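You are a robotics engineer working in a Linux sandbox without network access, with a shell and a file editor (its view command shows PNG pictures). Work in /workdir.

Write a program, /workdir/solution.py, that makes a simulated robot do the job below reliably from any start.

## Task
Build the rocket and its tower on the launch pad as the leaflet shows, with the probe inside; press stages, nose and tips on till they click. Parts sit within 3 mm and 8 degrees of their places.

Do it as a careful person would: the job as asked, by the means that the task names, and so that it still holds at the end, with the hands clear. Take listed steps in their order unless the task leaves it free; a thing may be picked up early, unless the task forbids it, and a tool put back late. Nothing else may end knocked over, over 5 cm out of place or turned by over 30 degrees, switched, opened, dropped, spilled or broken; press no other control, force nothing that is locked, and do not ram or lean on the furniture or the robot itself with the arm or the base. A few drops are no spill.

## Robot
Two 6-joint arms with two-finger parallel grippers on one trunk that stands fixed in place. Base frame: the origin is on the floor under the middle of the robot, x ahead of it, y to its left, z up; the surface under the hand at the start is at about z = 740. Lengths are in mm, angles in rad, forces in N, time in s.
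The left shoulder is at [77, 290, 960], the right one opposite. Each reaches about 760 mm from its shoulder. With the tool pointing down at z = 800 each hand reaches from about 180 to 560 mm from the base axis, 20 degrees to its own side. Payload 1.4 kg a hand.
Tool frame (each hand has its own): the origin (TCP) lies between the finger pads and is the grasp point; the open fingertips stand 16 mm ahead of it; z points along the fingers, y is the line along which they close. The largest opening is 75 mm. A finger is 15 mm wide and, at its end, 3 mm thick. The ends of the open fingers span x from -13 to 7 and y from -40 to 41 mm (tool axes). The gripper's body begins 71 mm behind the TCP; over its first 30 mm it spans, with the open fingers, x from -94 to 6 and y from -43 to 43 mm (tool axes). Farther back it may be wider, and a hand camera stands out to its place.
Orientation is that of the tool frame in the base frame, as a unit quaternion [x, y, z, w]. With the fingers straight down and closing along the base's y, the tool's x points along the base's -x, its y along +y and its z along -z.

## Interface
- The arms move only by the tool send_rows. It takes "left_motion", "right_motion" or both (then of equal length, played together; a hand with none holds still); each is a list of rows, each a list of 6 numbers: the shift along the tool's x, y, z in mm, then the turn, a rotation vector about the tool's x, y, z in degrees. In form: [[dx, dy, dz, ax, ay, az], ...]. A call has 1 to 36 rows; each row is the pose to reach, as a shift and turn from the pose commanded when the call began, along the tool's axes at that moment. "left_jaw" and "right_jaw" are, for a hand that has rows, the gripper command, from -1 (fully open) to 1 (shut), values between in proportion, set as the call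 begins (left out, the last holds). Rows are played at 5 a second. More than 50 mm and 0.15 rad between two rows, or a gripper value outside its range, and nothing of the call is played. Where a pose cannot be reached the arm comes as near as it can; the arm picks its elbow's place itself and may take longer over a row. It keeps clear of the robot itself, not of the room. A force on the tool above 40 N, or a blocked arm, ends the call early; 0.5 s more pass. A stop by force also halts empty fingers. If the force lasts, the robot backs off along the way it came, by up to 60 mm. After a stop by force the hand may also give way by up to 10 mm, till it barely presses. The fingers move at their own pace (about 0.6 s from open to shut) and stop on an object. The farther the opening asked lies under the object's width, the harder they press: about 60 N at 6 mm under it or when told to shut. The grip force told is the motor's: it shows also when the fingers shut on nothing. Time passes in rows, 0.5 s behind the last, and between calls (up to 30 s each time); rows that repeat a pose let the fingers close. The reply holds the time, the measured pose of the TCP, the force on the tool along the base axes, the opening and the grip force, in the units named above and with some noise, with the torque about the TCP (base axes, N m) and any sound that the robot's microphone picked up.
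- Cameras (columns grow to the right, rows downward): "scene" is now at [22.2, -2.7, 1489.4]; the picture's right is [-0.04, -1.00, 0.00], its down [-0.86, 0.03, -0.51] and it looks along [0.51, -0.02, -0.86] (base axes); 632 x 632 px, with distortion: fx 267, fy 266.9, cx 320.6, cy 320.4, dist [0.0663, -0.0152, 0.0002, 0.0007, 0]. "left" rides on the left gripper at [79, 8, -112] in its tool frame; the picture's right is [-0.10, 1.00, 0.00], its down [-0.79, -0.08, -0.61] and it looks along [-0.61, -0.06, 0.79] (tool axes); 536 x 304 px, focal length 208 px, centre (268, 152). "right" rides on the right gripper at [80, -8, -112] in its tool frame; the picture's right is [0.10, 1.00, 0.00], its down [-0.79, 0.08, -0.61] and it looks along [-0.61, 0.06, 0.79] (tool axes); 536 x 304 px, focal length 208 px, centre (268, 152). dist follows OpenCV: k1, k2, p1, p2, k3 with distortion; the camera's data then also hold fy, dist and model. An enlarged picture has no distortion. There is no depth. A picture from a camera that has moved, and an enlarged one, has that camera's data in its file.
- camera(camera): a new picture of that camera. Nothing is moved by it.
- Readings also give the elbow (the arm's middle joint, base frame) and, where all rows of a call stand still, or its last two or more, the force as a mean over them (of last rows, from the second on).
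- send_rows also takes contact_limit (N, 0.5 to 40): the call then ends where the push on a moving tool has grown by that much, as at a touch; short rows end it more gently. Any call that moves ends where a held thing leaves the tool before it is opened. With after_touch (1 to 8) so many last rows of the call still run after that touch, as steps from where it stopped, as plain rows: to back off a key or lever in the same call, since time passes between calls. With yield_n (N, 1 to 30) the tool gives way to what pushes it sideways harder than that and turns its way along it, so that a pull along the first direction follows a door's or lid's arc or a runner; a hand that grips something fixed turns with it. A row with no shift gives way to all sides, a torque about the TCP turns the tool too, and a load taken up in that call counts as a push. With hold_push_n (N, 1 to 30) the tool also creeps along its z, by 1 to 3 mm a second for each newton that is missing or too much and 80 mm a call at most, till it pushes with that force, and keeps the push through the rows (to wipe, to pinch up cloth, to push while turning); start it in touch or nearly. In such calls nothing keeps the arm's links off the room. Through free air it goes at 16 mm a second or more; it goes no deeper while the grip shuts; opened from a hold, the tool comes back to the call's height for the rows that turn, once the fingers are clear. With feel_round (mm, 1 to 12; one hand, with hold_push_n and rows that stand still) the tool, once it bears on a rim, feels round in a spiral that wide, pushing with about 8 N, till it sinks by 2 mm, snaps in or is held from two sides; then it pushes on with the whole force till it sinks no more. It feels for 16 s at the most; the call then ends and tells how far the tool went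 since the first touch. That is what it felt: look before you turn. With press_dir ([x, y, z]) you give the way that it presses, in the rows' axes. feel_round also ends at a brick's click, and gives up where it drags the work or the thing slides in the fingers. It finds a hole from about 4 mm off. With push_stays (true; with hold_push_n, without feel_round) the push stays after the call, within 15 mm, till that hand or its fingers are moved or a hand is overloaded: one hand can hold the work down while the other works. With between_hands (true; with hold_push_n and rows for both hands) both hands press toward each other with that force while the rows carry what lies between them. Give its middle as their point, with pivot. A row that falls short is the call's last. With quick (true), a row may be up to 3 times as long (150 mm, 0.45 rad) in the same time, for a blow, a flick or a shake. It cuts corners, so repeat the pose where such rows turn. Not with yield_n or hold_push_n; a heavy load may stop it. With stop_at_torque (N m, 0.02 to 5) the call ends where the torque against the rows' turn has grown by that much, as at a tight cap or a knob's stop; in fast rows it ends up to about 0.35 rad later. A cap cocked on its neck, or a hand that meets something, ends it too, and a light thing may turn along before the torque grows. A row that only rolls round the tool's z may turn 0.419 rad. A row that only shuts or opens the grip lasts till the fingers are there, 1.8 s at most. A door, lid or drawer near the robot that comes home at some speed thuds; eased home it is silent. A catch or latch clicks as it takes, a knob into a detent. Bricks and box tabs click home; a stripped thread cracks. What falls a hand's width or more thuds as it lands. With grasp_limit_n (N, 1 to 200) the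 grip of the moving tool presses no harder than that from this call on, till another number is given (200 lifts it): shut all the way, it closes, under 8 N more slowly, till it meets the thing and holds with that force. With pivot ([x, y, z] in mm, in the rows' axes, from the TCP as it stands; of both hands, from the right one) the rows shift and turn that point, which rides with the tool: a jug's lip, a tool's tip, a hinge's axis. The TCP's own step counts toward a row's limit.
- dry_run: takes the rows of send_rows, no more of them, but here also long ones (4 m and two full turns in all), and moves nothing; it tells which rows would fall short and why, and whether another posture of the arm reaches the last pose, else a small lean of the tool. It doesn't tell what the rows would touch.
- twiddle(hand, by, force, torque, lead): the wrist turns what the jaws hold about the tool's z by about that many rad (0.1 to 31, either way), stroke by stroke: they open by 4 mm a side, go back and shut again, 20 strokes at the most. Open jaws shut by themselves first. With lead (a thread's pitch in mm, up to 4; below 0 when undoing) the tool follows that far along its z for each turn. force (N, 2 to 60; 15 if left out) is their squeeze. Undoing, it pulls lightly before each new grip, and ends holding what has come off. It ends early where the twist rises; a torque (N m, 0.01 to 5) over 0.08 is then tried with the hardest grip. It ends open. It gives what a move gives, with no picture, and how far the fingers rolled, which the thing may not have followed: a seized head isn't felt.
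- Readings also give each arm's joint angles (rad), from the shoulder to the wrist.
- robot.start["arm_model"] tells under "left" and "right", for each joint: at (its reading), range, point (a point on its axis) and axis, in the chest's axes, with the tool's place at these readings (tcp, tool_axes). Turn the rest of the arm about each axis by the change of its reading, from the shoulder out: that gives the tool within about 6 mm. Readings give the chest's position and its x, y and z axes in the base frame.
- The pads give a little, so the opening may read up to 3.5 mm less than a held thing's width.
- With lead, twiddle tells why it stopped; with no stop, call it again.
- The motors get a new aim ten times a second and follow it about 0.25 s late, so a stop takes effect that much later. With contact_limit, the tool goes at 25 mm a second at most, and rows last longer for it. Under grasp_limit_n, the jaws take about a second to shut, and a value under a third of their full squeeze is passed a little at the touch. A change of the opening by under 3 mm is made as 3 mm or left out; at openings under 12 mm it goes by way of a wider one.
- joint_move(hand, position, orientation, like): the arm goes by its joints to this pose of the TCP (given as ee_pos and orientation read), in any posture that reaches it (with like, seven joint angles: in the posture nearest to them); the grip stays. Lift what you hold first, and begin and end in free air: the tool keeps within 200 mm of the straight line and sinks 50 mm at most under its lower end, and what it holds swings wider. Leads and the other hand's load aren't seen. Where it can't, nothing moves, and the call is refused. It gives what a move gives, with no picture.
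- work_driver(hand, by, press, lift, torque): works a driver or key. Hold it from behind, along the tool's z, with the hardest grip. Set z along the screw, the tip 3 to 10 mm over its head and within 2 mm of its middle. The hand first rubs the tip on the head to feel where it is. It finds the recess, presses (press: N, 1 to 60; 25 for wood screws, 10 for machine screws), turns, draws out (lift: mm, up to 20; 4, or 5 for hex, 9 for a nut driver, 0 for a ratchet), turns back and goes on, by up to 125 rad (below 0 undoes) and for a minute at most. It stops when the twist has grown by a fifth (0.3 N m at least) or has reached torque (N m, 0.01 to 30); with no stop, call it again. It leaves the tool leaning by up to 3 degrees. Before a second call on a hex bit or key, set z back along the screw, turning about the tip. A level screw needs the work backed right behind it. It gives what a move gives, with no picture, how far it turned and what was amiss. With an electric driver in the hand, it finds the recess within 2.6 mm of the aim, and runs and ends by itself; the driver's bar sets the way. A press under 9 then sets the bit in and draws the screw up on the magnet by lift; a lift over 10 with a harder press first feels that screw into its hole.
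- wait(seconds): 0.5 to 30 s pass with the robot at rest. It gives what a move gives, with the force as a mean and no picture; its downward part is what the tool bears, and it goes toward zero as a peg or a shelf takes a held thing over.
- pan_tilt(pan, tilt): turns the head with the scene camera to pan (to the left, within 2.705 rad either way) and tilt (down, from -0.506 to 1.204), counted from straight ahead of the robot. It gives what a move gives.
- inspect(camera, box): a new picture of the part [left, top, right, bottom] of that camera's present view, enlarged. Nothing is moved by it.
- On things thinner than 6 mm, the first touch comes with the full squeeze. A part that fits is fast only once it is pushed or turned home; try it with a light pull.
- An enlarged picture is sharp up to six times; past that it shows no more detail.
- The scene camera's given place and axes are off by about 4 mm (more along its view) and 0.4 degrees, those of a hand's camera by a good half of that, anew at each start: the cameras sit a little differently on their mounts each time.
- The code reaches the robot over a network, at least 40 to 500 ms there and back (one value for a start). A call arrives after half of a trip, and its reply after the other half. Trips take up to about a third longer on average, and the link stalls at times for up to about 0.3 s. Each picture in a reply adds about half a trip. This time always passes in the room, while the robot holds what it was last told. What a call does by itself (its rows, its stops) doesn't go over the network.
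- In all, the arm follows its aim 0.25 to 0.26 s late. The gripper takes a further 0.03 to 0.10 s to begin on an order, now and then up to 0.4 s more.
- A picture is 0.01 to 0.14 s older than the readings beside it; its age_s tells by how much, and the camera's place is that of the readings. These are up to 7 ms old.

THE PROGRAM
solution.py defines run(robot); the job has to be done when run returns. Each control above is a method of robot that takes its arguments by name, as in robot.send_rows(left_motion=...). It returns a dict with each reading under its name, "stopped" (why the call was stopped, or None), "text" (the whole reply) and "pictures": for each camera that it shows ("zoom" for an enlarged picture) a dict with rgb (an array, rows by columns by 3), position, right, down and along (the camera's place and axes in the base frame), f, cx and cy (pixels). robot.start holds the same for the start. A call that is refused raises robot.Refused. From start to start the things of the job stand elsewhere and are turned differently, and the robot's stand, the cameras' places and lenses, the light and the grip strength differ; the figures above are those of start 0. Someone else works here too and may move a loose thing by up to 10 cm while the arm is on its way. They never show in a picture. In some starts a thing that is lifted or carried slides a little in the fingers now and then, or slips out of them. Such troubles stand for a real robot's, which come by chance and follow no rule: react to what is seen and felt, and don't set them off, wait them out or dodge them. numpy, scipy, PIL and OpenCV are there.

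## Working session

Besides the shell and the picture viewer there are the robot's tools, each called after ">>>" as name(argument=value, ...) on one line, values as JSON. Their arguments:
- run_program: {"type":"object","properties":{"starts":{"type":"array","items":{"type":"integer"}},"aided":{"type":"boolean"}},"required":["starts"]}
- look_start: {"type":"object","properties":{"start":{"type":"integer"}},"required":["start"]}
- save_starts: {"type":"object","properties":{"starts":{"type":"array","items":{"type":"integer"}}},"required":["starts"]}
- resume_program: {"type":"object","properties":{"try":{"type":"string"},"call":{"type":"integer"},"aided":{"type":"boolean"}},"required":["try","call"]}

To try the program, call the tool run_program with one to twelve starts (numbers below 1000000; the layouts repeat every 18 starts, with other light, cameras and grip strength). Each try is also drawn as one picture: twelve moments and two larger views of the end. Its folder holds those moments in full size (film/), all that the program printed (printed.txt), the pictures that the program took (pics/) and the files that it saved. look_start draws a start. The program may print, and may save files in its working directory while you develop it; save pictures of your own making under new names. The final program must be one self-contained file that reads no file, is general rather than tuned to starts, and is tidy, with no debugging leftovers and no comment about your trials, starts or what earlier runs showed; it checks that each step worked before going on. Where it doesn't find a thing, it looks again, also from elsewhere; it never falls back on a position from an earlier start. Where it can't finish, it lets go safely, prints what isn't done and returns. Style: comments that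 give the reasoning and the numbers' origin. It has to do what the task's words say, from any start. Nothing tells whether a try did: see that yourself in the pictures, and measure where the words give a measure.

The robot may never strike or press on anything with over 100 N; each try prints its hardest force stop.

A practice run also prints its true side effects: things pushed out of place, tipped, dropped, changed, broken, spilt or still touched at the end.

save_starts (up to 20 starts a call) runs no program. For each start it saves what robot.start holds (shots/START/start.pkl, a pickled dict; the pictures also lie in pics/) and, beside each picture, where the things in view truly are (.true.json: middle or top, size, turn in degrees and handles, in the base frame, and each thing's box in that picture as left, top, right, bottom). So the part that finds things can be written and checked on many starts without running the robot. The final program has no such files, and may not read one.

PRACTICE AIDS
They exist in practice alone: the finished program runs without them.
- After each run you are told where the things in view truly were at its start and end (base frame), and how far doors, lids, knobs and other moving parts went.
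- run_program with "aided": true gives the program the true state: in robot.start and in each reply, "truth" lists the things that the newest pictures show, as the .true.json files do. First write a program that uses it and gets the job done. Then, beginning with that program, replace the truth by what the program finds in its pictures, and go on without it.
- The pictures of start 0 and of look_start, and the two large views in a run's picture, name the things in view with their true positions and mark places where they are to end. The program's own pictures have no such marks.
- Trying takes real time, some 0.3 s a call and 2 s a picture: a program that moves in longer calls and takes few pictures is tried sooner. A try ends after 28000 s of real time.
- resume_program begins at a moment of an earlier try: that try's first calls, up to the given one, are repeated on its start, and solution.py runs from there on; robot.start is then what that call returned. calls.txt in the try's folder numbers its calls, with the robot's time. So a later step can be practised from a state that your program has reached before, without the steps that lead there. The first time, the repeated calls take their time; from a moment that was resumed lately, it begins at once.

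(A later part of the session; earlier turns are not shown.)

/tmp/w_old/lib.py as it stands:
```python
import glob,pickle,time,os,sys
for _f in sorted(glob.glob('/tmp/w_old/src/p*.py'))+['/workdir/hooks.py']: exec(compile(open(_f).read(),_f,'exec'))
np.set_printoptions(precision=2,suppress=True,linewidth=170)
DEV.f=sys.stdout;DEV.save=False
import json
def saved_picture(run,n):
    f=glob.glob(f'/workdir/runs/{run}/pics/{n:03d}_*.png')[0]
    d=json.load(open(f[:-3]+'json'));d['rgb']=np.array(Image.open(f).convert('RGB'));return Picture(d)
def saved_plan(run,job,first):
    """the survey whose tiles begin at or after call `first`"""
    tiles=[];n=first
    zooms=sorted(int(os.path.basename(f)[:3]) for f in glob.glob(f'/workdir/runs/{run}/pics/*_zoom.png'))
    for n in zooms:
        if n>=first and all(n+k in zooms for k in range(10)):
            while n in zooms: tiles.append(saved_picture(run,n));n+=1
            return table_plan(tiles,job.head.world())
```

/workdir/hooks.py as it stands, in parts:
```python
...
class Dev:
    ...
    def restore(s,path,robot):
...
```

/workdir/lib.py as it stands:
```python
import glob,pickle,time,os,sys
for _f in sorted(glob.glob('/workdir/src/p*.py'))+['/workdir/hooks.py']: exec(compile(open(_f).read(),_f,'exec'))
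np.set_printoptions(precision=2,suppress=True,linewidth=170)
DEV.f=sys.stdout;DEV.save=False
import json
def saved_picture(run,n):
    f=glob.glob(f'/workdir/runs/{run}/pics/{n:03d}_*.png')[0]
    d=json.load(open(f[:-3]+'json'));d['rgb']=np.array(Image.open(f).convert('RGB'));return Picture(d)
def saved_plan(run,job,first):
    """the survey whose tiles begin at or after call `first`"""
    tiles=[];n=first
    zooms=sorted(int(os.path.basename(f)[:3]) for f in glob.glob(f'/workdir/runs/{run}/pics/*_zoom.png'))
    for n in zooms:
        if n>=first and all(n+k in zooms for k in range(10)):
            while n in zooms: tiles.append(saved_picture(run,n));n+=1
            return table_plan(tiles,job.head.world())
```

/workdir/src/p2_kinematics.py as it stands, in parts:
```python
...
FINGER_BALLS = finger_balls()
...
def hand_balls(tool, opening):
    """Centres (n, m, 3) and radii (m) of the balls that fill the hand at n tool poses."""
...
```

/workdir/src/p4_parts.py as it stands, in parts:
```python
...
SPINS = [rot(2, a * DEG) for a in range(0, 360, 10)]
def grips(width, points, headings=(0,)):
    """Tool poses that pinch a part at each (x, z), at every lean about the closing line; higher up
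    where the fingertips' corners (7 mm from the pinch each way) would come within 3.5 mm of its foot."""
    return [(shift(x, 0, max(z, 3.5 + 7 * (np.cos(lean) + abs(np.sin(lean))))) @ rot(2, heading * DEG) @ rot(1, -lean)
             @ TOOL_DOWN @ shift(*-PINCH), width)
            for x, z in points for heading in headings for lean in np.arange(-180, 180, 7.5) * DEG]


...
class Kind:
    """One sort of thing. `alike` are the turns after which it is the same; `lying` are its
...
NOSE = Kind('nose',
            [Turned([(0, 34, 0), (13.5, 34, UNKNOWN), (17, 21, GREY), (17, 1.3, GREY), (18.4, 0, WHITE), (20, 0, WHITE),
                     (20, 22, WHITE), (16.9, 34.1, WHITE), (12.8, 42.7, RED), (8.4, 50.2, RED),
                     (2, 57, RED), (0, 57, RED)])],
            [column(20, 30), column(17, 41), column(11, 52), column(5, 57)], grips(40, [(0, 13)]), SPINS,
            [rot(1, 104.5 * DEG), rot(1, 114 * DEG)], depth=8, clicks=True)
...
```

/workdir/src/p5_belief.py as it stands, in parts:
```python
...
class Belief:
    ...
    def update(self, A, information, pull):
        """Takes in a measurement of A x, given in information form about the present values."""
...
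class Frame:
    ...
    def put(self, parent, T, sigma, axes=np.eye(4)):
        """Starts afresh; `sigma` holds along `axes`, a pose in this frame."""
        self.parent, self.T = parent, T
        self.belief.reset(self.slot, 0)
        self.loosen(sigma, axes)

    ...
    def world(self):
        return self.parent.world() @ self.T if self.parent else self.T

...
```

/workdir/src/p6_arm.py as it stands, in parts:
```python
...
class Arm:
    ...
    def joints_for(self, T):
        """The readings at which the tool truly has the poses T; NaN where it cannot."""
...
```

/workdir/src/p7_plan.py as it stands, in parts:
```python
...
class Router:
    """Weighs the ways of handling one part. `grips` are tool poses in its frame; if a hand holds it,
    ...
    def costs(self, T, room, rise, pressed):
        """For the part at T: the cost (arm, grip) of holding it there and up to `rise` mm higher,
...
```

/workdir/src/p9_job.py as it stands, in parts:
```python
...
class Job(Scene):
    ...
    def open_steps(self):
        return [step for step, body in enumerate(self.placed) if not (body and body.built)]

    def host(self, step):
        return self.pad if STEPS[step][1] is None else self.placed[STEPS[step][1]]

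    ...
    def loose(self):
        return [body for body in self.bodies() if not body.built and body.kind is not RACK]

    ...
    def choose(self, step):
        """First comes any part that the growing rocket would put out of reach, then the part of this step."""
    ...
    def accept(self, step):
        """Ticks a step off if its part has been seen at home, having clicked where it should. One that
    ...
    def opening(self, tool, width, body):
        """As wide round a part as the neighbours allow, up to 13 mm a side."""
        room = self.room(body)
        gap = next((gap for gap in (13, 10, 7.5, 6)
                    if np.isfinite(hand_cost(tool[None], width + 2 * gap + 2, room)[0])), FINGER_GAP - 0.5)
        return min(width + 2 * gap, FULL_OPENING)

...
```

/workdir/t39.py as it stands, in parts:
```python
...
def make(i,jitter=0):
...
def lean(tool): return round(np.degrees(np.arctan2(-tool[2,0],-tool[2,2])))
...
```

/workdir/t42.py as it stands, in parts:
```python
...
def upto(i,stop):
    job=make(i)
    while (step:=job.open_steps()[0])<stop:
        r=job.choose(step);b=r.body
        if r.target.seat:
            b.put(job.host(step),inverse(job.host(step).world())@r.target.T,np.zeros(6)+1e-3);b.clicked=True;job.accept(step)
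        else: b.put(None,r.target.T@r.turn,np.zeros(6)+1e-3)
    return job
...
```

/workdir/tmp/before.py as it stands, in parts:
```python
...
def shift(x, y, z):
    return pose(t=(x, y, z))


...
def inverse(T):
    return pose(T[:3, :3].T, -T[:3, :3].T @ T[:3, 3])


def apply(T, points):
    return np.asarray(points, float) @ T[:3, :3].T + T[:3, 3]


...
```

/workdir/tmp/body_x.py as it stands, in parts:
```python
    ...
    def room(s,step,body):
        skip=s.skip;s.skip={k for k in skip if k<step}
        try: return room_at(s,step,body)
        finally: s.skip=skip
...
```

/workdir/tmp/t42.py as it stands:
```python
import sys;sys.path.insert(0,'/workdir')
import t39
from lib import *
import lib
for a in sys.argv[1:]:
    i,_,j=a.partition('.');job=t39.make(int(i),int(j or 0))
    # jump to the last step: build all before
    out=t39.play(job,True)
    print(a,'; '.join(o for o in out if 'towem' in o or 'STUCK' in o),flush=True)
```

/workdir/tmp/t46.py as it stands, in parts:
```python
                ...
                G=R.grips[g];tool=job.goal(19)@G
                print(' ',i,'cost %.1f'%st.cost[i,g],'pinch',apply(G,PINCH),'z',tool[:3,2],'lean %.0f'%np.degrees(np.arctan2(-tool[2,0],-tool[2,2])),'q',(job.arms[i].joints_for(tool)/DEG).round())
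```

```bash
cd /workdir && cat src/p6_arm.py
```

```text
# ---------------------------------------------------------------------------
# An arm: where its tool truly is, and how to bring it somewhere against the joints' friction
# ---------------------------------------------------------------------------

SHOULDER = np.array([60, 300, 960.0])       # where the left arm's first two axes meet
STIFFNESS = np.array([80, 80, 80, 20, 10, 10.0])            # N m/rad: torque told over the joint's lag
FRICTION = np.array([0.55, 0.5, 1.0, 0.75, 0.72, 0.68]) * DEG   # lead that keeps an unloaded joint moving
FRICTION_PER_LOAD = np.array([0, 0.09, 0, 0.4, 0, 0]) * DEG     # more of it for each N m
STEP_SCATTER = np.array([0.12, 0.25, 0.3, 0.18, 0.1, 0.11]) * DEG   # a joint sticks and slips by this much
GIVE = np.array([0, 0.04, 0.03, 0.45, 0.5, 0]) * DEG        # the link behind a motor sags so much a N m
PLAY = np.array([0.16, 0.04, 0.01, 0.02, 0.06, 0.06]) * DEG     # and trails it by so much when driven
DRIFT = np.array([0.1, 0.06, 0.06, 0.12, 0.1, 0.1]) * DEG   # what these leave unexplained
# An aim that lies 120 to 150 mm beyond the tool for 0.4 s counts as a blocked arm; 70 mm give about 12 N.
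SAFE_LEAD, LASTING_LEAD = 100.0, 70.0
JOINT_SETS = np.array(list(itertools.product((0.0, 1.0), repeat=6)))


def friction(q):
    return FRICTION + FRICTION_PER_LOAD * np.abs(gravity_torques(q))


def shortfall(q):
    """As the elbow nears straight, the hand truly stays behind its reading, toward the shoulder. This gives
    the way (..., 3) and the share of that, which falls to a third with each 11 degrees of bend."""
    places = joint_frames(q)[..., :3, 3]
    bend = np.abs(q[..., 2:3] + np.arctan2(LINKS[2, 0], LINKS[2, 2]))
    return unit(places[..., 1, :] - places[..., 3, :]) * np.exp(-bend / (11 * DEG))


class Setback(Exception):
    """Something is not as expected: the table has to be looked at again before the next try."""


class Mishap(Setback):
    """A setback that says nothing against the way that was chosen."""


class Arm:
    """The filter holds its shortfall and four errors a joint: zero, give, play, and a drift that fades with travel."""

    def __init__(self, robot, belief, name):
        self.robot, self.belief, self.name = robot, belief, name
        self.side = 1 if name == 'left' else -1
        self.base = shift(*SHOULDER * (1, self.side, 1))
        self.shoulder = Frame(belief, None, self.base, spread((0.3, 0.7, 0.1), 3.5))
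        self.errors = np.array([np.zeros(6), GIVE, PLAY, np.zeros(6)])
        self.short = 8.0
        self.slot = belief.enrol(self, 25)
        belief.reset(self.slot, np.diag(np.r_[10, np.array([1.2, 1.2, 1.2, 2.5, 2.5, 2.5]) * DEG, 0.6 * GIVE,
                                              0.5 * PLAY, DRIFT] ** 2))
        self.stickiness = np.ones((2, 6))       # a factor on the friction, learnt for each way of turning
        self.in_step, self.calls = True, 0      # is `aim` the commanded pose? for how many calls has it been?
        self.q = self.aim = None
        self.held = self.width = None           # the body in the hand, and the opening that goes with it
        self.sound = self.slipped = False       # is the hold fit to seat it? has it given way?
        self.clicks = self.setbacks = 0         # clicks heard in all; setbacks with the present hold
        self.take_readings(robot.start)
        self.view = Picture(robot.start['pictures'][name])
        self.mount = inverse(self.base @ forward(self.q)) @ self.view.given
        self.mount_samples = 1
        self.camera = Frame(belief, self, self.mount, spread(0.3, 2.0))
        self.park = np.array([1.2 * self.side, -0.15, 0.15, -0.25, 0, 0])

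    # -- where it is --

    def parked(self):
        return np.abs(self.q - self.park).max() < 0.1

    def correct(self, step):
        self.short += step[0]
        self.errors += step[1:].reshape(4, 6)

    def error_terms(self, q, lead):
        return np.array([np.ones(6), gravity_torques(q), -np.clip(lead / (0.25 * DEG), -1, 1), np.ones(6)])

    def true_joints(self):
        return self.q + (self.errors * self.error_terms(self.q, self.aim - self.q)).sum(0)

    def root(self):
        return self.shoulder.world() @ shift(*self.short * shortfall(self.q))

    def world(self):
        return self.root() @ forward(self.true_joints())

    def world_screws(self):
        return adjoint(self.root()) @ screws(self.true_joints())

    def jacobian(self):
        J = self.shoulder.jacobian()
        J[:, self.slot] = np.c_[np.r_[0, 0, 0, shortfall(self.q)],
                                np.tile(self.world_screws(), 4) * self.error_terms(self.q, self.aim - self.q).ravel()]
        return J

    def joints_for(self, T):
        """The readings at which the tool truly has the poses T; NaN where it cannot."""
        T = inverse(self.shoulder.world()) @ T
        T[..., :3, 3] -= max(self.short, 0) * shortfall(backward(T))
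        q = backward(T)
        if q.ndim == 1 and np.isfinite(q).all():
            return q - (self.errors * self.error_terms(q, 0 * q)).sum(0)
        return q - self.errors[0]

    def set_joints(self, q, read_pose):
        """The pose that is read is finer than the joints' three decimals, and refines them."""
        T = self.base @ forward(q)
        J = adjoint(inverse(T) @ self.base) @ screws(q) / spread(0.05, 0.1)[:, None]
        miss = twist_of(inverse(T) @ read_pose) / spread(0.05, 0.1)
        q = q + np.linalg.solve(J.T @ J + np.eye(6) / (0.05 * DEG) ** 2, J.T @ miss)
        if self.q is None:
            self.aim = q
        else:
            # The first joint crosses its play within half a degree; the rest changes with the posture.
            moved = np.abs(q - self.q)
            keep = np.exp(-moved.max() / (25 * DEG) - moved / (np.array([1, 6, 6, 3, 3, 3]) * DEG))
            drift = slice(self.slot.stop - 6, self.slot.stop)
            self.errors[3] *= keep
            self.belief.P[drift] *= keep[:, None]
            self.belief.P[:, drift] *= keep
            self.belief.P[drift, drift] += np.diag((1 - keep ** 2) * DRIFT ** 2)
            short = self.slot.start
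            self.belief.P[short, short] += (1 - keep[2]) * max(6 ** 2 - self.belief.P[short, short], 0)
        self.q = q

    def take_readings(self, reply):
        a = reply[self.name + '_joint angles']
        q = np.array([-self.side * a[0], a[1], a[3] - np.pi / 2, a[4] - np.pi / 2,
                      self.side * (a[5] - np.pi / 2), self.side * a[6]])
        self.set_joints(q, pose(Rotation.from_quat(reply[self.name + '_orientation']).as_matrix(),
                                reply[self.name + '_ee_pos']))
        self.opening = reply[self.name + '_gripper_width']
        self.listen(reply)

    def listen(self, reply):
        self.clicks += any(line.startswith('heard') and ('snap' in line or 'click' in line)
                           for line in reply['text'].splitlines())
        DEV.reply(self, reply)  # dev

    def loosen(self, angle):
        """Under a push the links give by more than is reckoned with."""
        drift = slice(self.slot.stop - 6, self.slot.stop)
        self.belief.P[drift, drift] += angle ** 2 * np.eye(6)

    def picture(self, box=None):
        """A picture from the hand. Its pose is the freshest reading of the arm."""
        reply = self.robot.inspect(camera=self.name, box=box) if box else self.robot.camera(camera=self.name)
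        picture = Picture(reply['pictures']['zoom' if box else self.name])
        self.listen(reply)
        self.mount_samples += 1
        seen = inverse(self.base @ forward(self.q) @ self.mount) @ picture.given
        self.mount = self.mount @ small_pose(twist_of(seen) / self.mount_samples)
        self.set_joints(self.q, picture.given @ inverse(self.mount))
        return picture

    def own_shapes(self, tool):
        """What the hand's camera sees of the robot."""
        return [(shape, tool @ shift(0, side * self.opening / 2, 0))
                for shape, side in zip(FINGER_SHAPES, (1, -1))] + [(PALM_SHAPE, tool), (CROSSBAR_SHAPE, np.eye(4))]

    # -- moving it --

    def send(self, aims, **options):
        """Plays joint aims as rows, with more rows put in where a step is too long for one. False if it was stopped."""
        path, last = [], self.aim
        for aim in np.clip(aims, Q_MIN - [0, 0, 0.06, 0, 0, 0], Q_MAX):
            step = twist_of(inverse(forward(last)) @ forward(aim))
            n = int(max(np.linalg.norm(step[:3]) / 0.135, np.linalg.norm(step[3:]) / 45)
                    / (3 if 'quick' in options else 1)) + 1
            path += [last + (aim - last) * (k + 1) / n for k in range(n)]
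            last = aim
        for k in range(0, len(path), 36):
            rows = [twist_of(T) for T in inverse(forward(self.aim)) @ forward(path[k:k + 36])]
            DEV.extra = (self.name, self.q, self.aim, np.array(path[k:k + 36]))  # dev
            reply = self.robot.send_rows(**{self.name + '_motion': [[*map(float, r[3:]), *map(float, r[:3] / DEG)]
                                                                    for r in rows]}, **options)
            self.aim, self.calls = path[k:k + 36][-1], self.calls + 1
            self.take_readings(reply)
            if reply['stopped'] or 'out of reach' in reply['text']:
                self.aim, self.in_step = self.q, False
                self.resync()
                if self.held and 'left the tool' in str(reply['stopped']):
                    self.slipped = True
                    raise Mishap(f'the {self.held.kind.name} has slipped out')
                return False
        return True

    def resync(self):
        """Sets the commanded pose anew, by joint_move: after a stop it is not known, and rows, which are
        all relative, let it stray by a millimetre in some hundred calls. An elbow that has come
        too near to straight is bent again by drawing the hand in."""
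        q = self.q
        if q[2] < Q_MIN[2]:
            q = backward(shift(*-3 * unit(joint_frames(q)[3, :3, 3])) @ forward(q))
        T = self.base @ forward(q)
        like = [-self.side * q[0], q[1], 0, q[2] + np.pi / 2, q[3] + np.pi / 2,
                self.side * q[4] + np.pi / 2, self.side * q[5]]
        try:
            reply = self.robot.joint_move(hand=self.name, position=T[:3, 3].tolist(), like=[*map(float, like)],
                                          orientation=Rotation.from_matrix(T[:3, :3]).as_quat().tolist())
        except self.robot.Refused:
            DEV.log('    !! refused joint_move')  # dev
            return
        self.aim, self.in_step, self.calls = q, True, 0
        self.take_readings(reply)

    def lead(self, q, way):
        """How far the aim has to run ahead of joints that turn this way (+1, -1 or 0)."""
        return way * friction(q) * np.where(way > 0, *self.stickiness)

    def follow(self, waypoints, step, free=True, again=True, **options):
        """Goes through joint waypoints at `step` mm a row (one number, or one a waypoint), speeding up and
        slowing down gently. Where the way is `free`, how short it falls corrects the leads."""
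        points = np.vstack([self.q, np.clip(waypoints, Q_MIN, Q_MAX)])
        dense = np.vstack([np.linspace(a, b, 8, endpoint=False) for a, b in itertools.pairwise(points)] + [points[-1]])
        tools = forward(dense)
        strides = np.maximum(np.linalg.norm(np.diff(tools[:, :3, 3], axis=0), axis=1),
                             np.linalg.norm(np.diff(tools[:, :3, :3], axis=0), axis=(1, 2)) * 220) + 1e-9
        along = np.cumsum(strides) - strides / 2
        limits = np.repeat(np.broadcast_to(step, len(waypoints)), 8) ** 2.0
        limits[[0, -1]] = np.minimum(limits[[0, -1]], [0.4 * limits[0], 16])
        # From row to row the pace changes by 7 mm at most.
        pace = np.sqrt((limits + 14 * np.abs(along - along[:, None])).min(1))
        rows = np.r_[0, np.cumsum(strides / pace)]
        times = np.linspace(0, rows[-1], int(rows[-1]) + 2)[1:]
        path = np.array([np.interp(times, rows, joint) for joint in dense.T]).T
        aims, way, reached = [], np.zeros(6), self.q
        for q, ahead in zip(path, np.vstack([path[1:], path[-1:]])):
            starts = np.abs(ahead - reached) > 0.06 * DEG
            way = np.where(starts, np.sign(ahead - reached), way)
            reached = np.where(starts, q, reached)
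            aims.append(q + self.lead(q, way))
        start, goal = self.q, points[-1]
        # At rest the joints are left unloaded, but for the first one: it stays on one side of its play.
        rest = np.zeros(6)
        rest[0] = 0.25 * DEG * (way[0] or np.sign(self.aim[0] - self.q[0]))
        if not self.send(aims + [aims[-1], goal + rest], **options):
            raise Setback(f'the {self.name} arm was stopped on its way')
        astray = np.linalg.norm(twist_of(inverse(forward(goal)) @ forward(self.q)) / spread(6, 30)) > 1
        if astray and again and self.in_step:
            return self.follow([goal], 8.0, free=False, again=False)     # a stretched arm lags, or swings too far
        if astray or not self.in_step:
            self.in_step = False
            self.resync()
            raise Setback(f'the {self.name} arm did not get where it was sent')
        if free:
            self.learn(way * (np.abs(goal - start) > 0.06 * DEG), start, goal)

    def learn(self, way, start, goal):
        """A joint that fell short needs more lead; one that did not even start, at least 0.2 degrees more."""
        short = np.clip((goal - self.q) * way, -0.5 * DEG, 0.6 * DEG)
        stuck = np.abs(self.q - start) < np.minimum(0.3 * np.abs(goal - start), 0.15 * DEG)
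        more = 0.4 * np.where(stuck, np.maximum(short, 0.5 * DEG), short) / friction(goal)
        self.stickiness = np.clip(self.stickiness + more * [way > 0, way < 0], 0.4, 2.5)

    def joints_above(self, T, height):
        """The joints for the highest pose, up to `height` mm over T, that the arm reaches."""
        for h in np.arange(height, -3, -3):
            q = self.joints_for(shift(0, 0, h) @ T)
            if np.isfinite(q).all() and (q > Q_MIN).all() and (q < Q_MAX).all():
                return q
        raise Setback(f'the {self.name} arm does not reach')

    def line_to(self, T, step=15.0, free=True):
        """Moves the tool straight to a pose, or as far toward it as the arm reaches."""
        start = self.world()
        twist = twist_of(inverse(start) @ T)
        n = int(np.linalg.norm(twist[3:]) / 8) + 1
        path = np.array([self.joints_for(start @ small_pose(twist * (k + 1) / n)) for k in range(n)])
        path = path[((path > Q_MIN - 0.03) & (path < Q_MAX + 0.03)).all(1)]
        if len(path):
            self.follow(path, step, free)

    def miss(self, T, point):
        """The turn and the shift of a point of the tool (base axes) that would bring it to T,
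        and what each joint does toward them."""
        now = self.world()
        place = apply(now, point)
        turn = Rotation.from_matrix(T[:3, :3] @ now[:3, :3].T).as_rotvec()
        return np.r_[turn, apply(T, point) - place], adjoint(shift(*-place)) @ self.world_screws()

    def nudge(self, miss, J, weigh):
        """One small correction; True if none is needed. `weigh` takes a miss to multiples of what
        is allowed. Each joint that moves adds its scatter, so the best set of joints is sought."""
        miss, J = weigh @ miss, weigh @ J
        if miss @ miss < 1:
            return True
        lever = (J * J).sum(0)
        sets = J * JOINT_SETS[:, None]
        steps = np.linalg.solve(sets.transpose(0, 2, 1) @ sets + np.diag(1e-4 * lever + 0.05 / DEG ** 2),
                                (miss @ sets)[..., None])[..., 0]
        cost = ((miss - steps @ J.T) ** 2).sum(1) + 0.5 * JOINT_SETS @ (lever * STEP_SCATTER ** 2)
        step = steps[1 + cost[1:].argmin()]
        self.follow([self.q + np.where(step == 0, 0, np.sign(step) * np.maximum(np.abs(step), 0.1 * DEG))], 15.0)
        return False

    def jaw(self, opening):
        """The option of send_rows that sets an opening (mm; 0 squeezes)."""
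        return {self.name + '_jaw': float(np.clip(1 - 2 * opening / FULL_OPENING, -1, 1))}

    def grip(self, opening):
        self.send([self.aim], **self.jaw(opening))

    def push(self, q, force, point, jab=False):
        """Aims so far beyond the joints q that their springs put a pure force (N, base axes) on a point of
        the tool. It comes and goes in small steps, since the joints do not all follow equally fast.
        An arm that gets blocked after a call's last row has its aim reset without a word, and the rows that
        should ease it would then pull. So no more than LASTING_LEAD is left standing when a call ends."""
        J = adjoint(shift(*-apply(self.world(), point)))[3:] @ self.world_screws()
        lead = J.T @ force / 1000 * (1 / STIFFNESS + GIVE)
        full, run_up, lasting = (q + lead * most / max(np.linalg.norm(J @ lead), most)
                                 for most in (1000, SAFE_LEAD, LASTING_LEAD))

        def ramp(a, b):
            return list(np.linspace(a, b, min(int(np.linalg.norm(J @ (b - a)) / 7) + 2, 15) + 1)[1:])

        if np.allclose(full, lasting):
            return self.send(ramp(self.aim, full) + [full])
        if jab:
            return self.send(ramp(self.aim, run_up) + [run_up] + [full] * 3 + ramp(full, lasting), quick=True)
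        return self.send(ramp(self.aim, full) + [full] * 3 + ramp(full, lasting) + [lasting])
```

```bash
cd /workdir && ls runs/045_start108 | head -20; f=$(ls runs/045_start108/*log* 2>/dev/null | head -1); echo $f; grep -n "nose" $f | grep "==\|!!" | head -20; cat hooks.py
```

```text
calls.txt
ck
film
film.png
log.txt
ov
pics
printed.txt
scenes2.pkl
solution.py
tiles.pkl
trace.pkl
runs/045_start108/log.txt
931:== step 17 pick nose left cost 16.32 lean -17 at [678. 141. 770.] seat short 0 t 2149 call 678
938:!! SETBACK the nose is not between the fingers
939:== recover ['nose']
942:== step 17 pick nose left cost 19.33 lean 47 at [691. 120. 770.] table short 0.0 t 2175 call 686
953:== step 17 deliver nose left cost 15.46 lean 46 at [ 331. -229.  772.] table short 0.0 t 2211 call 696
963:== step 17 pick nose right cost 9.06 lean -24 at [ 333. -231.  772.] seat short 0 t 2245 call 706
975:== step 17 deliver nose right cost 7.04 lean 90 at [506. -80. 924.] seat short 0 t 2269 call 719
import pickle,time,os,traceback
from PIL import Image
class Dev:
    n=0;t0=time.time();f=None;save=True;plans=0;last=None
    def log(s,*a):
        if s.f is None: s.f=open('log.txt','w');np.set_printoptions(precision=2,suppress=True,linewidth=190)
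        print(*[round(float(x),2) if isinstance(x,(float,np.floating)) else x for x in a],file=s.f,flush=True)
    def clock(s): return round(time.time()-s.t0)
    def reply(s,arm,r):
        if arm.name+'_contact_force' in r: s.last=r
        for l in r['text'].split('\n'):
            if l.startswith(('heard','stopped')): s.log('    !!',l)
    def checkpoint(s,job):
        os.makedirs('ck',exist_ok=True);G=globals();names={id(v):k for k,v in G.items() if isinstance(v,(type,Kind))}
        class P(pickle.Pickler):
            def persistent_id(p,o):
                if o is job.robot: return 'ROBOT'
                if isinstance(o,Picture): o.blurred={};o.rgb=o.rgb[:1,:1]
                return names.get(id(o)) if isinstance(o,Kind) or (isinstance(o,type) and o.__module__==Kind.__module__) else None
        with open('ck/%d.pkl'%s.calls,'wb') as f: P(f).dump(job)
    def restore(s,path,robot):
        G=globals()
        class U(pickle.Unpickler):
            def persistent_load(u,k): return robot if k=='ROBOT' else G[k]
        if robot is not None: robot.n=s.calls=int(os.path.basename(path)[:-4])
        job=U(open(path,'rb')).load()
        for b in job.stock: b.__dict__.setdefault('misses',0);b.__dict__.setdefault('laid',0)
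        for b in job.stock: b.__dict__.setdefault('fallen',b.lost or (b.kind is not NOSE and b.parent is None and b.world()[2,2]<.9))
        return job
    def force(s,arm): return s.last[arm.name+'_contact_force']
    def plan(s,plan,tiles):
        s.plans+=1
        if s.plans==1: pickle.dump([dict(rgb=t.rgb.astype('u1'),f=t.f,cx=t.centre[0]+.5,cy=t.centre[1]+.5,position=t.given[:3,3],right=t.given[:3,0],down=t.given[:3,1],along=t.given[:3,2]) for t in tiles],open('tiles.pkl','wb'))
    def observed(s,job,pic,camera,bodies):
        s.n+=1
        s.log('      pic',s.n,' '.join('%s:%d/%.2f/%.1f'%(b.kind.name[:4]+b.kind.name[-1],*b.last) for b in bodies if getattr(b,'last',(0,))[0]))
        truth=getattr(job.robot,'truth',None)
        if truth:
            for b in bodies[-1:]:
                if getattr(b,'last',(0,))[0] and len(bodies)<25:
                    c=apply(b.world(),b.kind.shape.centre)
                    t=min(truth,key=lambda t:np.linalg.norm(c-t['centre']))
                    if np.linalg.norm(c-t['centre'])<15: s.log('      pic err',b.kind.name,c-t['centre'],'tilt',np.degrees(np.arccos(min(b.world()[2,2],1))),t['tilt'])
        if not s.save: return
        arm=camera.parent
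        if arm and not np.abs(pic.turn-np.eye(4)).any():
            pickle.dump(dict(n=s.n,pic=s.pics,cam=camera.world()@pic.turn,tool=arm.world(),opening=arm.opening,bodies=[(b.kind.name,b.world(),b.built,b is arm.held,getattr(b,'last',None) if b in bodies else None) for b in job.bodies()]),s.sf);s.sf.flush()
        th=job.things(camera.parent);E=Edges(pic,camera.world()@pic.turn,th,range(len(th)))
        im=pic.rgb.clip(0,255).astype('u1').copy()
        if len(E.pixel):
            off,st=E.match(2.5)
            for p,o,t in zip(E.pixel,off,st): cv2.circle(im,tuple(np.round(p*4).astype(int).tolist()),2,(0,255,0) if t>.2 and abs(o)<1.3 else (255,0,255),-1,cv2.LINE_AA,2)
        cv2.putText(im,str(s.n),(4,16),0,.5,(0,255,255))
        os.makedirs('ov',exist_ok=True);Image.fromarray(im).save('ov/%03d.jpg'%s.n,quality=88)
DEV=Dev()
class Spy:
    """Wraps the robot; keeps a trace of all calls and logs unusual reply lines."""
    STD=('clock','left_','right_','chest','head pan','left joints allow','right joints allow','heard','stopped','stops so far')
    def __init__(s,robot):
        s._r=robot;s.start=robot.start;s.Refused=robot.Refused;s.n=0;s.f=open('trace.pkl','wb');DEV.sf=open('scenes2.pkl','wb');DEV.pics=-1;s.truth=None
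    def __getattr__(s,name):
        fn=getattr(s._r,name)
        def call(**k):
            r=fn(**k);s.n+=1
            if 'truth' in r: s.truth=r['truth']
            odd=[l for l in r['text'].split('\n') if l.strip() and not l.startswith(s.STD)]
            if name in('camera','inspect'): DEV.pics+=1
            else:
                for l in odd: DEV.log('    ##',s.n,name,l[:260])
            pickle.dump((s.n,name,k,{a:b for a,b in r.items() if a!='pictures'},DEV.extra),s.f);s.f.flush();DEV.extra=None
            DEV.calls=s.n
            return r
        return call
DEV.extra=None;DEV.calls=0
```

```bash
cd /workdir && sed -n 931,953p runs/045_start108/log.txt | cut -c1-230; grep -h "pick nose" runs/04[0-9]_*/log.txt | awk '{print $8,$10,$6,$12,$13,$14,$15,$16}' | sort -n | awk '{printf "%s | ", $0} NR%3==0{print ""}' | tail -30; cat src/p3_edges.py
```

```text
== step 17 pick nose left cost 16.32 lean -17 at [678. 141. 770.] seat short 0 t 2149 call 678
    travel 33 [ 44  59  51  55  68  84  96 100 102 109 112  99  88  61  51  44  11]
      pic orient 154 0.77 [ 0.    0.07  0.04  0.26 -0.08 -0.18]
      pic 194 nosee:154/0.91/0.7
    slid nose 0.11 0.88 [ 2.71  8.3   0.48 -3.17  0.98  6.86]
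      pic 195 nosee:306/0.88/2.1
      pic err nose [-3.02 -6.16 -1.85] tilt 112.74 113
!! SETBACK the nose is not between the fingers
== recover ['nose']
      pic 196 nosee:148/0.12/0.1
  found nose [706.58 128.94 769.31] -0.41 was [687.58 144.91 767.16]
== step 17 pick nose left cost 19.33 lean 47 at [691. 120. 770.] table short 0.0 t 2175 call 686
    travel 38 [ 42  52  57  81 105 107 111 115 113 109 111 116 108 100  93  74  56  46  30]
      pic orient 90 0.79 [-0.01  0.2   0.12  1.49  0.15  1.09]
      pic 197 nosee:91/0.85/1.0
      pic 198 nosee:144/0.84/0.8
      pic err nose [-2.43 -4.91 -0.37] tilt 113.62 114
  centred after 1 [ 0.48 -0.15  0.01  0.9  -0.79 -0.31]
  gripped 38.9
      pic 199 nosee:139/0.97/0.9
      pic err nose [-2.15 -3.91 -0.68] tilt 113.64 114
  lifted True [-0.13 -0.03 -0.33  0.42  0.6  -0.13] 38.9
== step 17 deliver nose left cost 15.46 lean 46 at [ 331. -229.  772.] table short 0.0 t 2211 call 696
3.98 38 right [551. -18. 922.] seat short | 8.09 -21 right [ 358. -386. 770.] seat | 8.12 -14 right [ 368. -269. 770.] seat | 
8.16 -13 right [ 360. -272. 770.] seat | 8.23 -22 right [ 247. -233. 770.] seat | 8.63 -14 right [ 402. -295. 770.] seat | 
8.75 -14 left [375. 133. 770.] seat short | 8.79 -13 left [387. 227. 770.] seat short | 8.8 -14 right [ 342. -174. 770.] seat | 
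8.82 -14 left [387. 229. 771.] seat short | 8.82 -15 left [379. 132. 770.] seat short | 8.87 -14 right [ 341. -171. 770.] seat | 
8.96 -15 left [295. -1. 770.] seat short | 9.04 -15 left [296. -2. 770.] seat short | 9.06 -24 right [ 333. -231. 772.] seat | 
9.07 -14 right [ 416. -155. 770.] seat | 9.09 -23 right [ 343. -115. 772.] seat | 9.28 -14 left [396. 241. 770.] seat short | 
9.34 -23 left [532. 416. 772.] seat short | 9.36 -23 right [ 384. -374. 772.] seat | 9.37 -21 left [397. 239. 770.] seat short | 
9.45 -32 right [ 267. -231. 772.] seat | 9.67 -23 left [535. 413. 772.] seat short | 9.75 -24 left [568. 390. 772.] seat short | 
9.82 -24 left [569. 391. 772.] seat short | 9.97 -14 left [419. 468. 770.] seat short | 10.07 -14 left [418. 465. 771.] seat short | 
10.23 -24 right [ 408. -153. 772.] seat | 12.65 -16 left [619. 378. 770.] seat short | 12.7 -16 left [621. 373. 770.] seat short | 
12.73 -13 right [534. -75. 770.] seat short | 12.79 -25 left [515. 161. 772.] seat short | 12.91 -25 left [515. 159. 772.] seat short | 
12.97 -16 left [624. 373. 769.] seat short | 13.03 -15 left [635. 384. 770.] seat short | 13.32 -14 right [531. -77. 770.] seat short | 
13.55 -25 right [417. 215. 771.] seat short | 13.65 -26 right [416. 217. 772.] seat short | 15.28 -33 right [426. 233. 771.] seat short | 
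15.4 -33 right [425. 234. 771.] seat short | 15.9 39 left [646. 302. 769.] table short | 16.2 39 left [645. 304. 769.] table short | 
16.32 -17 left [678. 141. 770.] seat short | 16.5 46 left [569. -44. 768.] table short | 16.54 46 left [573. -44. 768.] table short | 
17.57 32 left [539. 120. 772.] table short | 17.75 31 left [542. 119. 772.] table short | 18.12 47 left [695. 340. 770.] table short | 
18.18 40 left [694. 344. 771.] table short | 18.46 -11 left [681. 146. 769.] seat short | 18.84 51 right [646. -10. 770.] table short | 
18.95 51 right [644. -6. 770.] table short | 19.12 52 right [646. -6. 770.] table short | 19.33 47 left [691. 120. 770.] table short | 
19.68 46 left [664. 189. 768.] table short | 19.84 46 left [667. 195. 768.] table short | 
# ---------------------------------------------------------------------------
# Pictures: where a shape's edges should show, and where they do
# ---------------------------------------------------------------------------

class Picture:
    """A picture without distortion; `given` is the camera's pose as the robot reports it."""

    def __init__(self, data):
        self.rgb = np.asarray(data['rgb'], np.float32)
        self.f = data['f']
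        self.centre = np.array([data['cx'], data['cy']]) - 0.5    # as array indices
        self.size = np.array(self.rgb.shape[1::-1])
        axes = np.array([data['right'], data['down'], data['along']]).T
        self.given = pose(Rotation.from_matrix(axes).as_matrix(), data['position'])
        self.turn = np.eye(4)       # from the camera to the picture, where that is not as it was taken
        self.faintest = 0.1         # the strength from which an edge counts as met
        self.any_colour = True      # may a step of other colours than the expected ones stand in for it?
        self.blurred = {}

    def lens(self):
        return np.array([[self.f, 0, self.centre[0]], [0, self.f, self.centre[1]], [0, 0, 1]])

    def pixels(self, points):
        """Pixels of points that are given in the camera's frame."""
        return self.centre + self.f * points[..., :2] / np.maximum(points[..., 2:], 1e-3)

    def rays(self, pixels):
        return unit(np.c_[(pixels - self.centre) / self.f, np.ones(len(pixels))])

    def inside(self, pixels, margin=0):
        return np.all((pixels >= margin) & (pixels <= self.size - 1 - margin), axis=-1)

    def sample(self, pixels, blur=0.6):
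        """Colours at an (n, m, 2) array of pixels."""
        if blur not in self.blurred:
            self.blurred[blur] = cv2.GaussianBlur(self.rgb, (0, 0), blur)
        return cv2.remap(self.blurred[blur], pixels.astype(np.float32), None, cv2.INTER_LINEAR,
                         borderMode=cv2.BORDER_REPLICATE)


def cast(things, eye, rays):
    """Follows rays (base frame) into a list of (shape, pose). Gives the distance, the index of
    the thing met (-1 for none), its colour's name and the colour to be expected in a picture."""
    with np.errstate(divide='ignore'):
        depth = np.where(rays[:, 2] < -0.02, (TABLE_Z - eye[2]) / rays[:, 2], np.inf)
    colour = np.where(np.isfinite(depth), WOOD, UNKNOWN)
    which, upward = np.full(len(rays), -1), np.ones(len(rays))
    for i, (shape, T) in enumerate(things):
        to_centre = apply(T, shape.centre) - eye
        near = np.flatnonzero(to_centre @ to_centre - np.maximum(rays @ to_centre, 0) ** 2 < shape.radius ** 2)
        if len(near):
            t, normal, c = shape.hit(apply(inverse(T), eye), rays[near] @ T[:3, :3])
            first = t < depth[near]
            k = near[first]
            depth[k], which[k], colour[k], upward[k] = t[first], i, c[first], normal[first] @ T[2, :3]
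    return depth, which, colour, WALLS[colour] + (TOPS - WALLS)[colour] * upward[:, None]


def summit(s, values, k):
    """For each row of values over s: where the parabola through those round the k-th has its top."""
    a, b, c = (values[np.arange(len(k)), k + j] for j in (-1, 0, 1))
    return s[k] + (s[1] - s[0]) * np.clip(0.5 * (a - c) / (a - 2 * b + c - 1e-9), -0.5, 0.5)


class Edges:
    """The edge points of things[wanted] that show in a picture, each with the change of colour
    that is expected across it. Rays cast just to both sides of a point tell both."""

    def __init__(self, picture, camera, things, wanted, spacing=3.0):
        eye, to_camera = camera[:3, 3], inverse(camera)
        found = [(np.zeros((0, 3)),) * 2 + (np.zeros(0, int),) * 2]
        for i in wanted:
            shape, T = things[i]
            centre = apply(to_camera @ T, shape.centre)
            reach = 2 * picture.f * shape.radius / max(centre[2] - shape.radius, 1)
            if centre[2] > -shape.radius and picture.inside(picture.pixels(centre), -reach):
                points, along = shape.edges(apply(inverse(T), eye))
                every = int(spacing * np.linalg.norm(centre) / picture.f / EDGE_STEP) + 1
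                index = np.arange(0, len(points), every)
                found.append((points[index], along[index], np.full(len(index), i), index))
        self.picture = picture
        self.points, self.along, self.owner, self.index = (np.concatenate(part) for part in zip(*found))
        self.place(camera, [T for _, T in things])
        self.keep((self.seen[:, 2] > 25) & picture.inside(self.pixel, 2))

        distance = np.linalg.norm(self.seen, axis=1)
        aside = np.maximum(1.2, 0.3 * picture.f / distance)[:, None] * self.normal
        rays = picture.rays(np.vstack([self.pixel - aside, self.pixel + aside])) @ camera[:3, :3].T
        depth, which, colour, rgb = (a.reshape(2, len(distance), *a.shape[1:]) for a in cast(things, eye, rays))
        slack = 1.0 + 7.0 * distance / picture.f + 0.02 * distance
        own = (which == self.owner) & (np.abs(depth - distance) < slack)
        # Either side may be lit more or less than expected, so a change of hue counts more than one of brightness.
        values, vectors = np.linalg.eigh(np.eye(3) + np.einsum('kni,knj->nij', rgb, rgb) / 85 ** 2)
        self.whiten = vectors / np.sqrt(values)[:, None]
        self.contrast = np.einsum('nc,ncd->nd', rgb[1] - rgb[0], self.whiten)
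        # How surely each would show: a crease between faces of one colour is lost in the hand's shadow.
        self.clear = np.minimum(np.linalg.norm(self.contrast, axis=1), 50) * np.where(colour[0] == colour[1], 0.25, 1)
        self.outward = own[0] * 1.0 - own[1]
        self.keep(own.any(0) & (depth > distance - slack).all(0) & (colour > GLINT).all(0)
                  & (np.linalg.norm(rgb[1] - rgb[0], axis=1) > 20))

    def keep(self, mask):
        for name, value in list(vars(self).items()):
            if isinstance(value, np.ndarray):
                setattr(self, name, value[mask])

    def place(self, camera, poses):
        """Projects the points for these poses of the camera and the things."""
        T = (inverse(camera) @ np.array(poses))[self.owner]
        self.seen = np.einsum('nij,nj->ni', T[:, :3, :3], self.points) + T[:, :3, 3]
        ahead = self.seen + 0.1 * np.einsum('nij,nj->ni', T[:, :3, :3], self.along)
        self.pixel = self.picture.pixels(self.seen)
        self.normal = unit(self.picture.pixels(ahead) - self.pixel)[:, ::-1] * [-1, 1]

    def jacobian(self):
        """Pixels across the edge for a twist of its thing, taken in the camera's frame."""
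        n, p = self.normal, self.seen
        g = np.c_[n, -(n * p[:, :2]).sum(1) / p[:, 2]] * self.picture.f / p[:, 2:]
        return np.c_[np.cross(p, g), g]

    def strength(self, change):
        """How much (n, m, 3) changes of colour look like the expected ones, from 0 to 1."""
        size = np.linalg.norm(self.contrast, axis=1)[:, None]
        along = np.maximum(np.einsum('nmc,nc->nm', change, self.contrast) / size, 0)
        alike = along / (np.linalg.norm(change, axis=2) + 0.5)
        return along * alike ** 2 / (along + 0.25 * size + 2)

    def changes(self, reach):
        """Offsets across each edge to `reach` px and a step more, and the changes of colour (n, m, 3) there."""
        step = 0.5 if reach <= 4 else 1.0 if reach <= 10 else 2.0
        s = np.arange(-int(reach / step) - 3, int(reach / step) + 4) * step
        line = self.pixel[:, None] + s[:, None] * self.normal[:, None]
        tangent = max(1.0, step) * (self.normal[:, ::-1] * [1, -1])[:, None]
        colour = sum(self.picture.sample(line + k * tangent, max(0.6, step * 0.7)) for k in (-1, 0, 1)) / 3
        return s[2:-2], ((colour[:, 4:] - colour[:, :-4]) @ self.whiten
                         * self.picture.inside(line[:, 2:-2], 1)[..., None])

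    def match(self, reach):
        """Gives the offset to the likeliest step of colour across each edge, and that step's strength."""
        s, change = self.changes(reach)
        steep = np.einsum('nmc,nc->nm', change, self.contrast)
        peak = (steep[:, 1:-1] >= steep[:, :-2]) & (steep[:, 1:-1] > steep[:, 2:])
        strength = self.strength(change)[:, 1:-1] * peak
        k = (strength * np.exp(-0.5 * (s[1:-1] / reach) ** 2)).argmax(1)
        offset, strength = summit(s, steep, k + 1), strength[np.arange(len(k)), k]
        if not self.picture.any_colour:
            return offset, strength
        # Gloss, or the leaflet or the floor behind a part, give other colours: there the steepest step counts a little.
        s, change = self.changes(4)
        steep = np.linalg.norm(change, axis=2)
        other = summit(s, steep, steep[:, 1:-1].argmax(1) + 1)
        use = (strength < 0.2) & (steep.max(1) > 5) & (np.abs(other) < min(reach, 3))
        return np.where(use, other, offset), np.where(use, 0.2, strength)

    def score(self, pixels, width):
        """Mean strength of the edges when they are put at (n, m, 2) pixels, for each of the m."""
        aside = width * self.normal[:, None]
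        blur = max(0.6, round(0.6 * width, 1))
        change = self.picture.sample(pixels + aside, blur) - self.picture.sample(pixels - aside, blur)
        return (self.strength(change @ self.whiten) * self.picture.inside(pixels)).mean(0)
```

```bash
cd /workdir && cat > t44.py <<'P'
"""For every planned pick in the 18 layouts: the roll of the hand and the air between fingers and part on the way down."""
from t39 import *
def descent(kind,T,tool,opening):
    skin=apply(T,kind.shape.skin)
    c,r=hand_balls(np.array([shift(0,0,h)@tool for h in range(0,60,3)]),opening)
    n=2*len(FINGER_BALLS)
    return (np.linalg.norm(c[:,:n,None]-skin,axis=-1)-r[:n,None]).min()
for i in map(int,sys.argv[1:]):
    job=make(i);n=0
    while (steps:=job.open_steps()) and n<40:
        step=steps[0];r=job.choose(step);n+=1
        b=r.body;t0=b.world()@r.grip;op=job.opening(t0,r.width,b)
        if abs(t0[2,1])>.15: print(i,b.kind.name,r.arm.name,'cost %.1f'%r.cost,'level %.2f'%abs(t0[2,1]),'lean',lean(t0),'gap',(op-r.width)/2,'air %.1f'%descent(b.kind,b.world(),t0,op),t0[:2,3].round(),flush=True)
        if r.target.seat:
            b.put(job.host(step),inverse(job.host(step).world())@r.target.T,np.zeros(6)+1e-3);b.clicked=True;job.accept(step)
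        else: b.put(None,r.target.T@r.turn,np.zeros(6)+1e-3)
P
(python3 t44.py 0 1 2 3 4 5 6 7 8 > tmp/o1.txt 2>&1 &) ; python3 t44.py 9 10 11 12 13 14 15 16 17 > tmp/o2.txt 2>&1; sleep 20; cat tmp/o1.txt tmp/o2.txt
```

```text
0 nose left cost 26.0 level 0.48 lean 17 gap 4.5 air -1.4 [684. 139.]
2 nose left cost 12.6 level 0.33 lean -15 gap 13.0 air 9.1 [626. 365.]
3 nose left cost 13.2 level 0.16 lean -24 gap 13.0 air 11.8 [509. 160.]
5 nose right cost 13.9 level 0.31 lean -25 gap 13.0 air 9.1 [406. 221.]
8 nose left cost 17.5 level 0.17 lean 30 gap 10.0 air 8.7 [550. 112.]
13 nose left cost 18.7 level 0.16 lean 47 gap 13.0 air 11.8 [701. 333.]
17 nose left cost 21.0 level 0.17 lean 45 gap 10.0 air 8.7 [676. 191.]
```

```bash
cd /workdir && cat > t45.py <<'P'
from t42 import *
def show(job):
    b=next(b for b in job.loose() if b.kind is NOSE);T=b.world();room=job.room(b);print(T[:3,3],T[:3,2],[(x.kind.name,x.world()[:2,3].round()) for x in job.loose()])
    out=[]
    for s,S in enumerate(SPINS):
        k=Kind.__new__(Kind);k.__dict__.update(NOSE.__dict__);k.alike=S[None]
        c,_=Router(job.arms,k).costs(T,room,53,False)
        for i,g in zip(*np.nonzero(np.isfinite(c))):
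            t=T@S@NOSE.grips[g];out.append((c[i,g],i,lean(t),t[2,1],np.degrees(job.arms[i].joints_for(t)).round()))
    for o in sorted(out,key=lambda o:o[0])[:16]: print('%.1f arm %d lean %d level %.2f'%o[:4],o[4])
    r=job.choose(17);t=r.body.world()@r.grip;print('chosen',r.cost,r.body.kind.name,lean(t),t[2,1],r.target.seat)
show(upto(0,17))
job=DEV.restore('runs/045_start108/ck/678.pkl',None);show(job)
P
python3 t45.py
```

```text
[694.57 149.4  764.9 ] [-0.42 -0.87 -0.25] [('nose', array([695., 149.])), ('tower', array([558., 143.])), ('tower arm', array([390., 179.]))]
10.8 arm 0 lean 17 level -0.48 [-12.  76. -54. -56.   5.  71.]
chosen 26.049570804632634 nose 17 -0.4840744211645361 False
[689.11 152.09 765.43] [-0.42 -0.87 -0.25] [('nose', array([689., 152.])), ('tower', array([453., 238.])), ('tower arm', array([371., 184.]))]
6.8 arm 0 lean -2 level 0.49 [ -17.   69.  -38.  -61.   -5. -106.]
6.9 arm 0 lean 17 level -0.49 [-12.  71. -43. -63.   7.  71.]
7.4 arm 0 lean 6 level 0.49 [ -14.   71.  -45.  -54.  -14. -108.]
7.5 arm 0 lean -9 level 0.49 [ -19.   68.  -35.  -66.    3. -103.]
8.6 arm 0 lean -17 level 0.49 [ -21.   69.  -34.  -69.   12. -102.]
12.4 arm 0 lean 9 level -0.49 [-10.  77. -55. -54.  -1.  69.]
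chosen 16.31803989074613 nose -17 0.49425756505606866 True
```

```bash
cd /workdir && cat mk2.sh body.py final_run.py; cat src/p5_belief.py | sed -n 95,180p
```

```text
#!/bin/bash
cd /workdir; cat src/p*.py hooks.py $1 > solution.py; python3 -m py_compile solution.py
def run(robot):
    job=Job(Spy(robot))
    try:
        job.work();job.finish()
    except Exception:
        DEV.log(traceback.format_exc());raise
    DEV.log('end',DEV.clock())

def run(robot):
    job = Job(robot)
    try:
        job.work()
    except Exception as error:      # whatever it was, the hands still have to be emptied and taken away
        print('Stopped:', repr(error))
    job.finish()

class Fit:
    """Moves some things as one, by a twist in the frame `pivot`, till their edges lie on those in
    a picture. `prior` is the twist's covariance. `share` is the part of the edges that is met,
    each counting as clearly as it would show; in `plain_share` all count alike."""

    FEWEST = 12     # edge points under which a picture tells nothing

    def __init__(self, picture, camera, things, moving, pivot, prior, rng):
        self.picture, self.camera, self.things, self.moving, self.pivot = picture, camera, things, moving, pivot
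        self.twist, self.information = np.zeros(6), np.zeros((6, 6))
        self.share = self.plain_share = self.count = 0
        values, vectors = np.linalg.eigh(prior)
        self.root = vectors * np.sqrt(np.maximum(values, 1e-14))    # twist = root @ (unit normal numbers)
        self.normal_twist = np.zeros(6)
        edges = self.edges(3.0)
        if edges is not None and self.blur(edges) > 1.5:
            self.search(rng)
            edges = self.edges(3.0)
        if edges is not None:
            self.refine(edges)

    def poses(self):
        M = self.pivot @ small_pose(self.twist) @ inverse(self.pivot)
        return [M @ T if i in self.moving else T for i, (_, T) in enumerate(self.things)]

    def edges(self, spacing):
        things = [(shape, T) for (shape, _), T in zip(self.things, self.poses())]
        edges = Edges(self.picture, self.camera, things, self.moving, spacing)
        return edges if len(edges.pixel) >= self.FEWEST * 3 / spacing else None

    def slopes(self, edges):
        return edges.jacobian() @ adjoint(inverse(self.camera) @ self.pivot) @ self.root

    def blur(self, edges):
        """How far (px) the edges may be off."""
        return np.sqrt((self.slopes(edges) ** 2).sum(1).mean())

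    def search(self, rng):
        """Draws poses from the prior, then ever closer round the best ones."""
        edges = self.edges(5.0)
        if edges is None:
            return
        edges.keep(rng.permutation(len(edges.pixel))[:160])
        local = apply(inverse(self.pivot) @ self.camera, edges.seen)
        to_camera = inverse(self.camera) @ self.pivot
        blur, scale, best = self.blur(edges), 1.3, np.zeros((1, 6))
        while True:
            draws = np.vstack([best, best[rng.integers(len(best), size=900)] + scale * rng.standard_normal((900, 6))])
            twists = draws @ self.root.T
            moved = local @ Rotation.from_rotvec(twists[:, :3]).as_matrix().transpose(0, 2, 1) + twists[:, None, 3:]
            pixels = self.picture.pixels(apply(to_camera, moved)).transpose(1, 0, 2)
            score = edges.score(pixels, max(1.0, 0.3 * scale * blur)) - 0.004 * (draws ** 2).sum(1)
            best = draws[np.argsort(-score)[:12]]
            if scale * blur < 2.5:
                break
            scale *= 0.5
        self.normal_twist = best[0]
        self.twist = self.root @ self.normal_twist

    def refine(self, edges):
        for reach in (4, 3, 2, 2):
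            edges.place(self.camera, self.poses())
            offset, strength = edges.match(reach)
            noise = max(0.45, reach / 4)
            # Neighbouring points share their errors: four of them count as one.
            weight = strength * (strength > 0.1) / (1 + (offset / noise) ** 2) ** 2 / noise ** 2 / 4
            J = edges.jacobian() @ adjoint(inverse(self.camera) @ self.pivot)
            # Blur swells or shrinks a whole outline by half a pixel: a thin part's width says nothing of its distance.
            swell = weight * edges.outward
            weighted = J.T * weight - np.outer(J.T @ swell, swell) / (swell @ edges.outward + 1 / 0.5 ** 2)
            self.information = weighted @ J
            self.pull = weighted @ offset + self.information @ self.twist
            self.normal_twist = np.linalg.solve(np.eye(6) + self.root.T @ self.information @ self.root,
                                                self.root.T @ self.pull)
            self.twist = self.root @ self.normal_twist
        met = (strength > self.picture.faintest) & (np.abs(offset) < 1.3)
        self.share, self.plain_share, self.count = np.average(met, weights=edges.clear), met.mean(), len(met)
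        self.surprise = np.linalg.norm(self.normal_twist)

    def measurement(self, floor):
        """Information and pull, allowing for an error of `floor` in the shape itself."""
        damping = np.linalg.inv(np.eye(6) + self.information * floor ** 2)
        return damping @ self.information, damping @ self.pull
```

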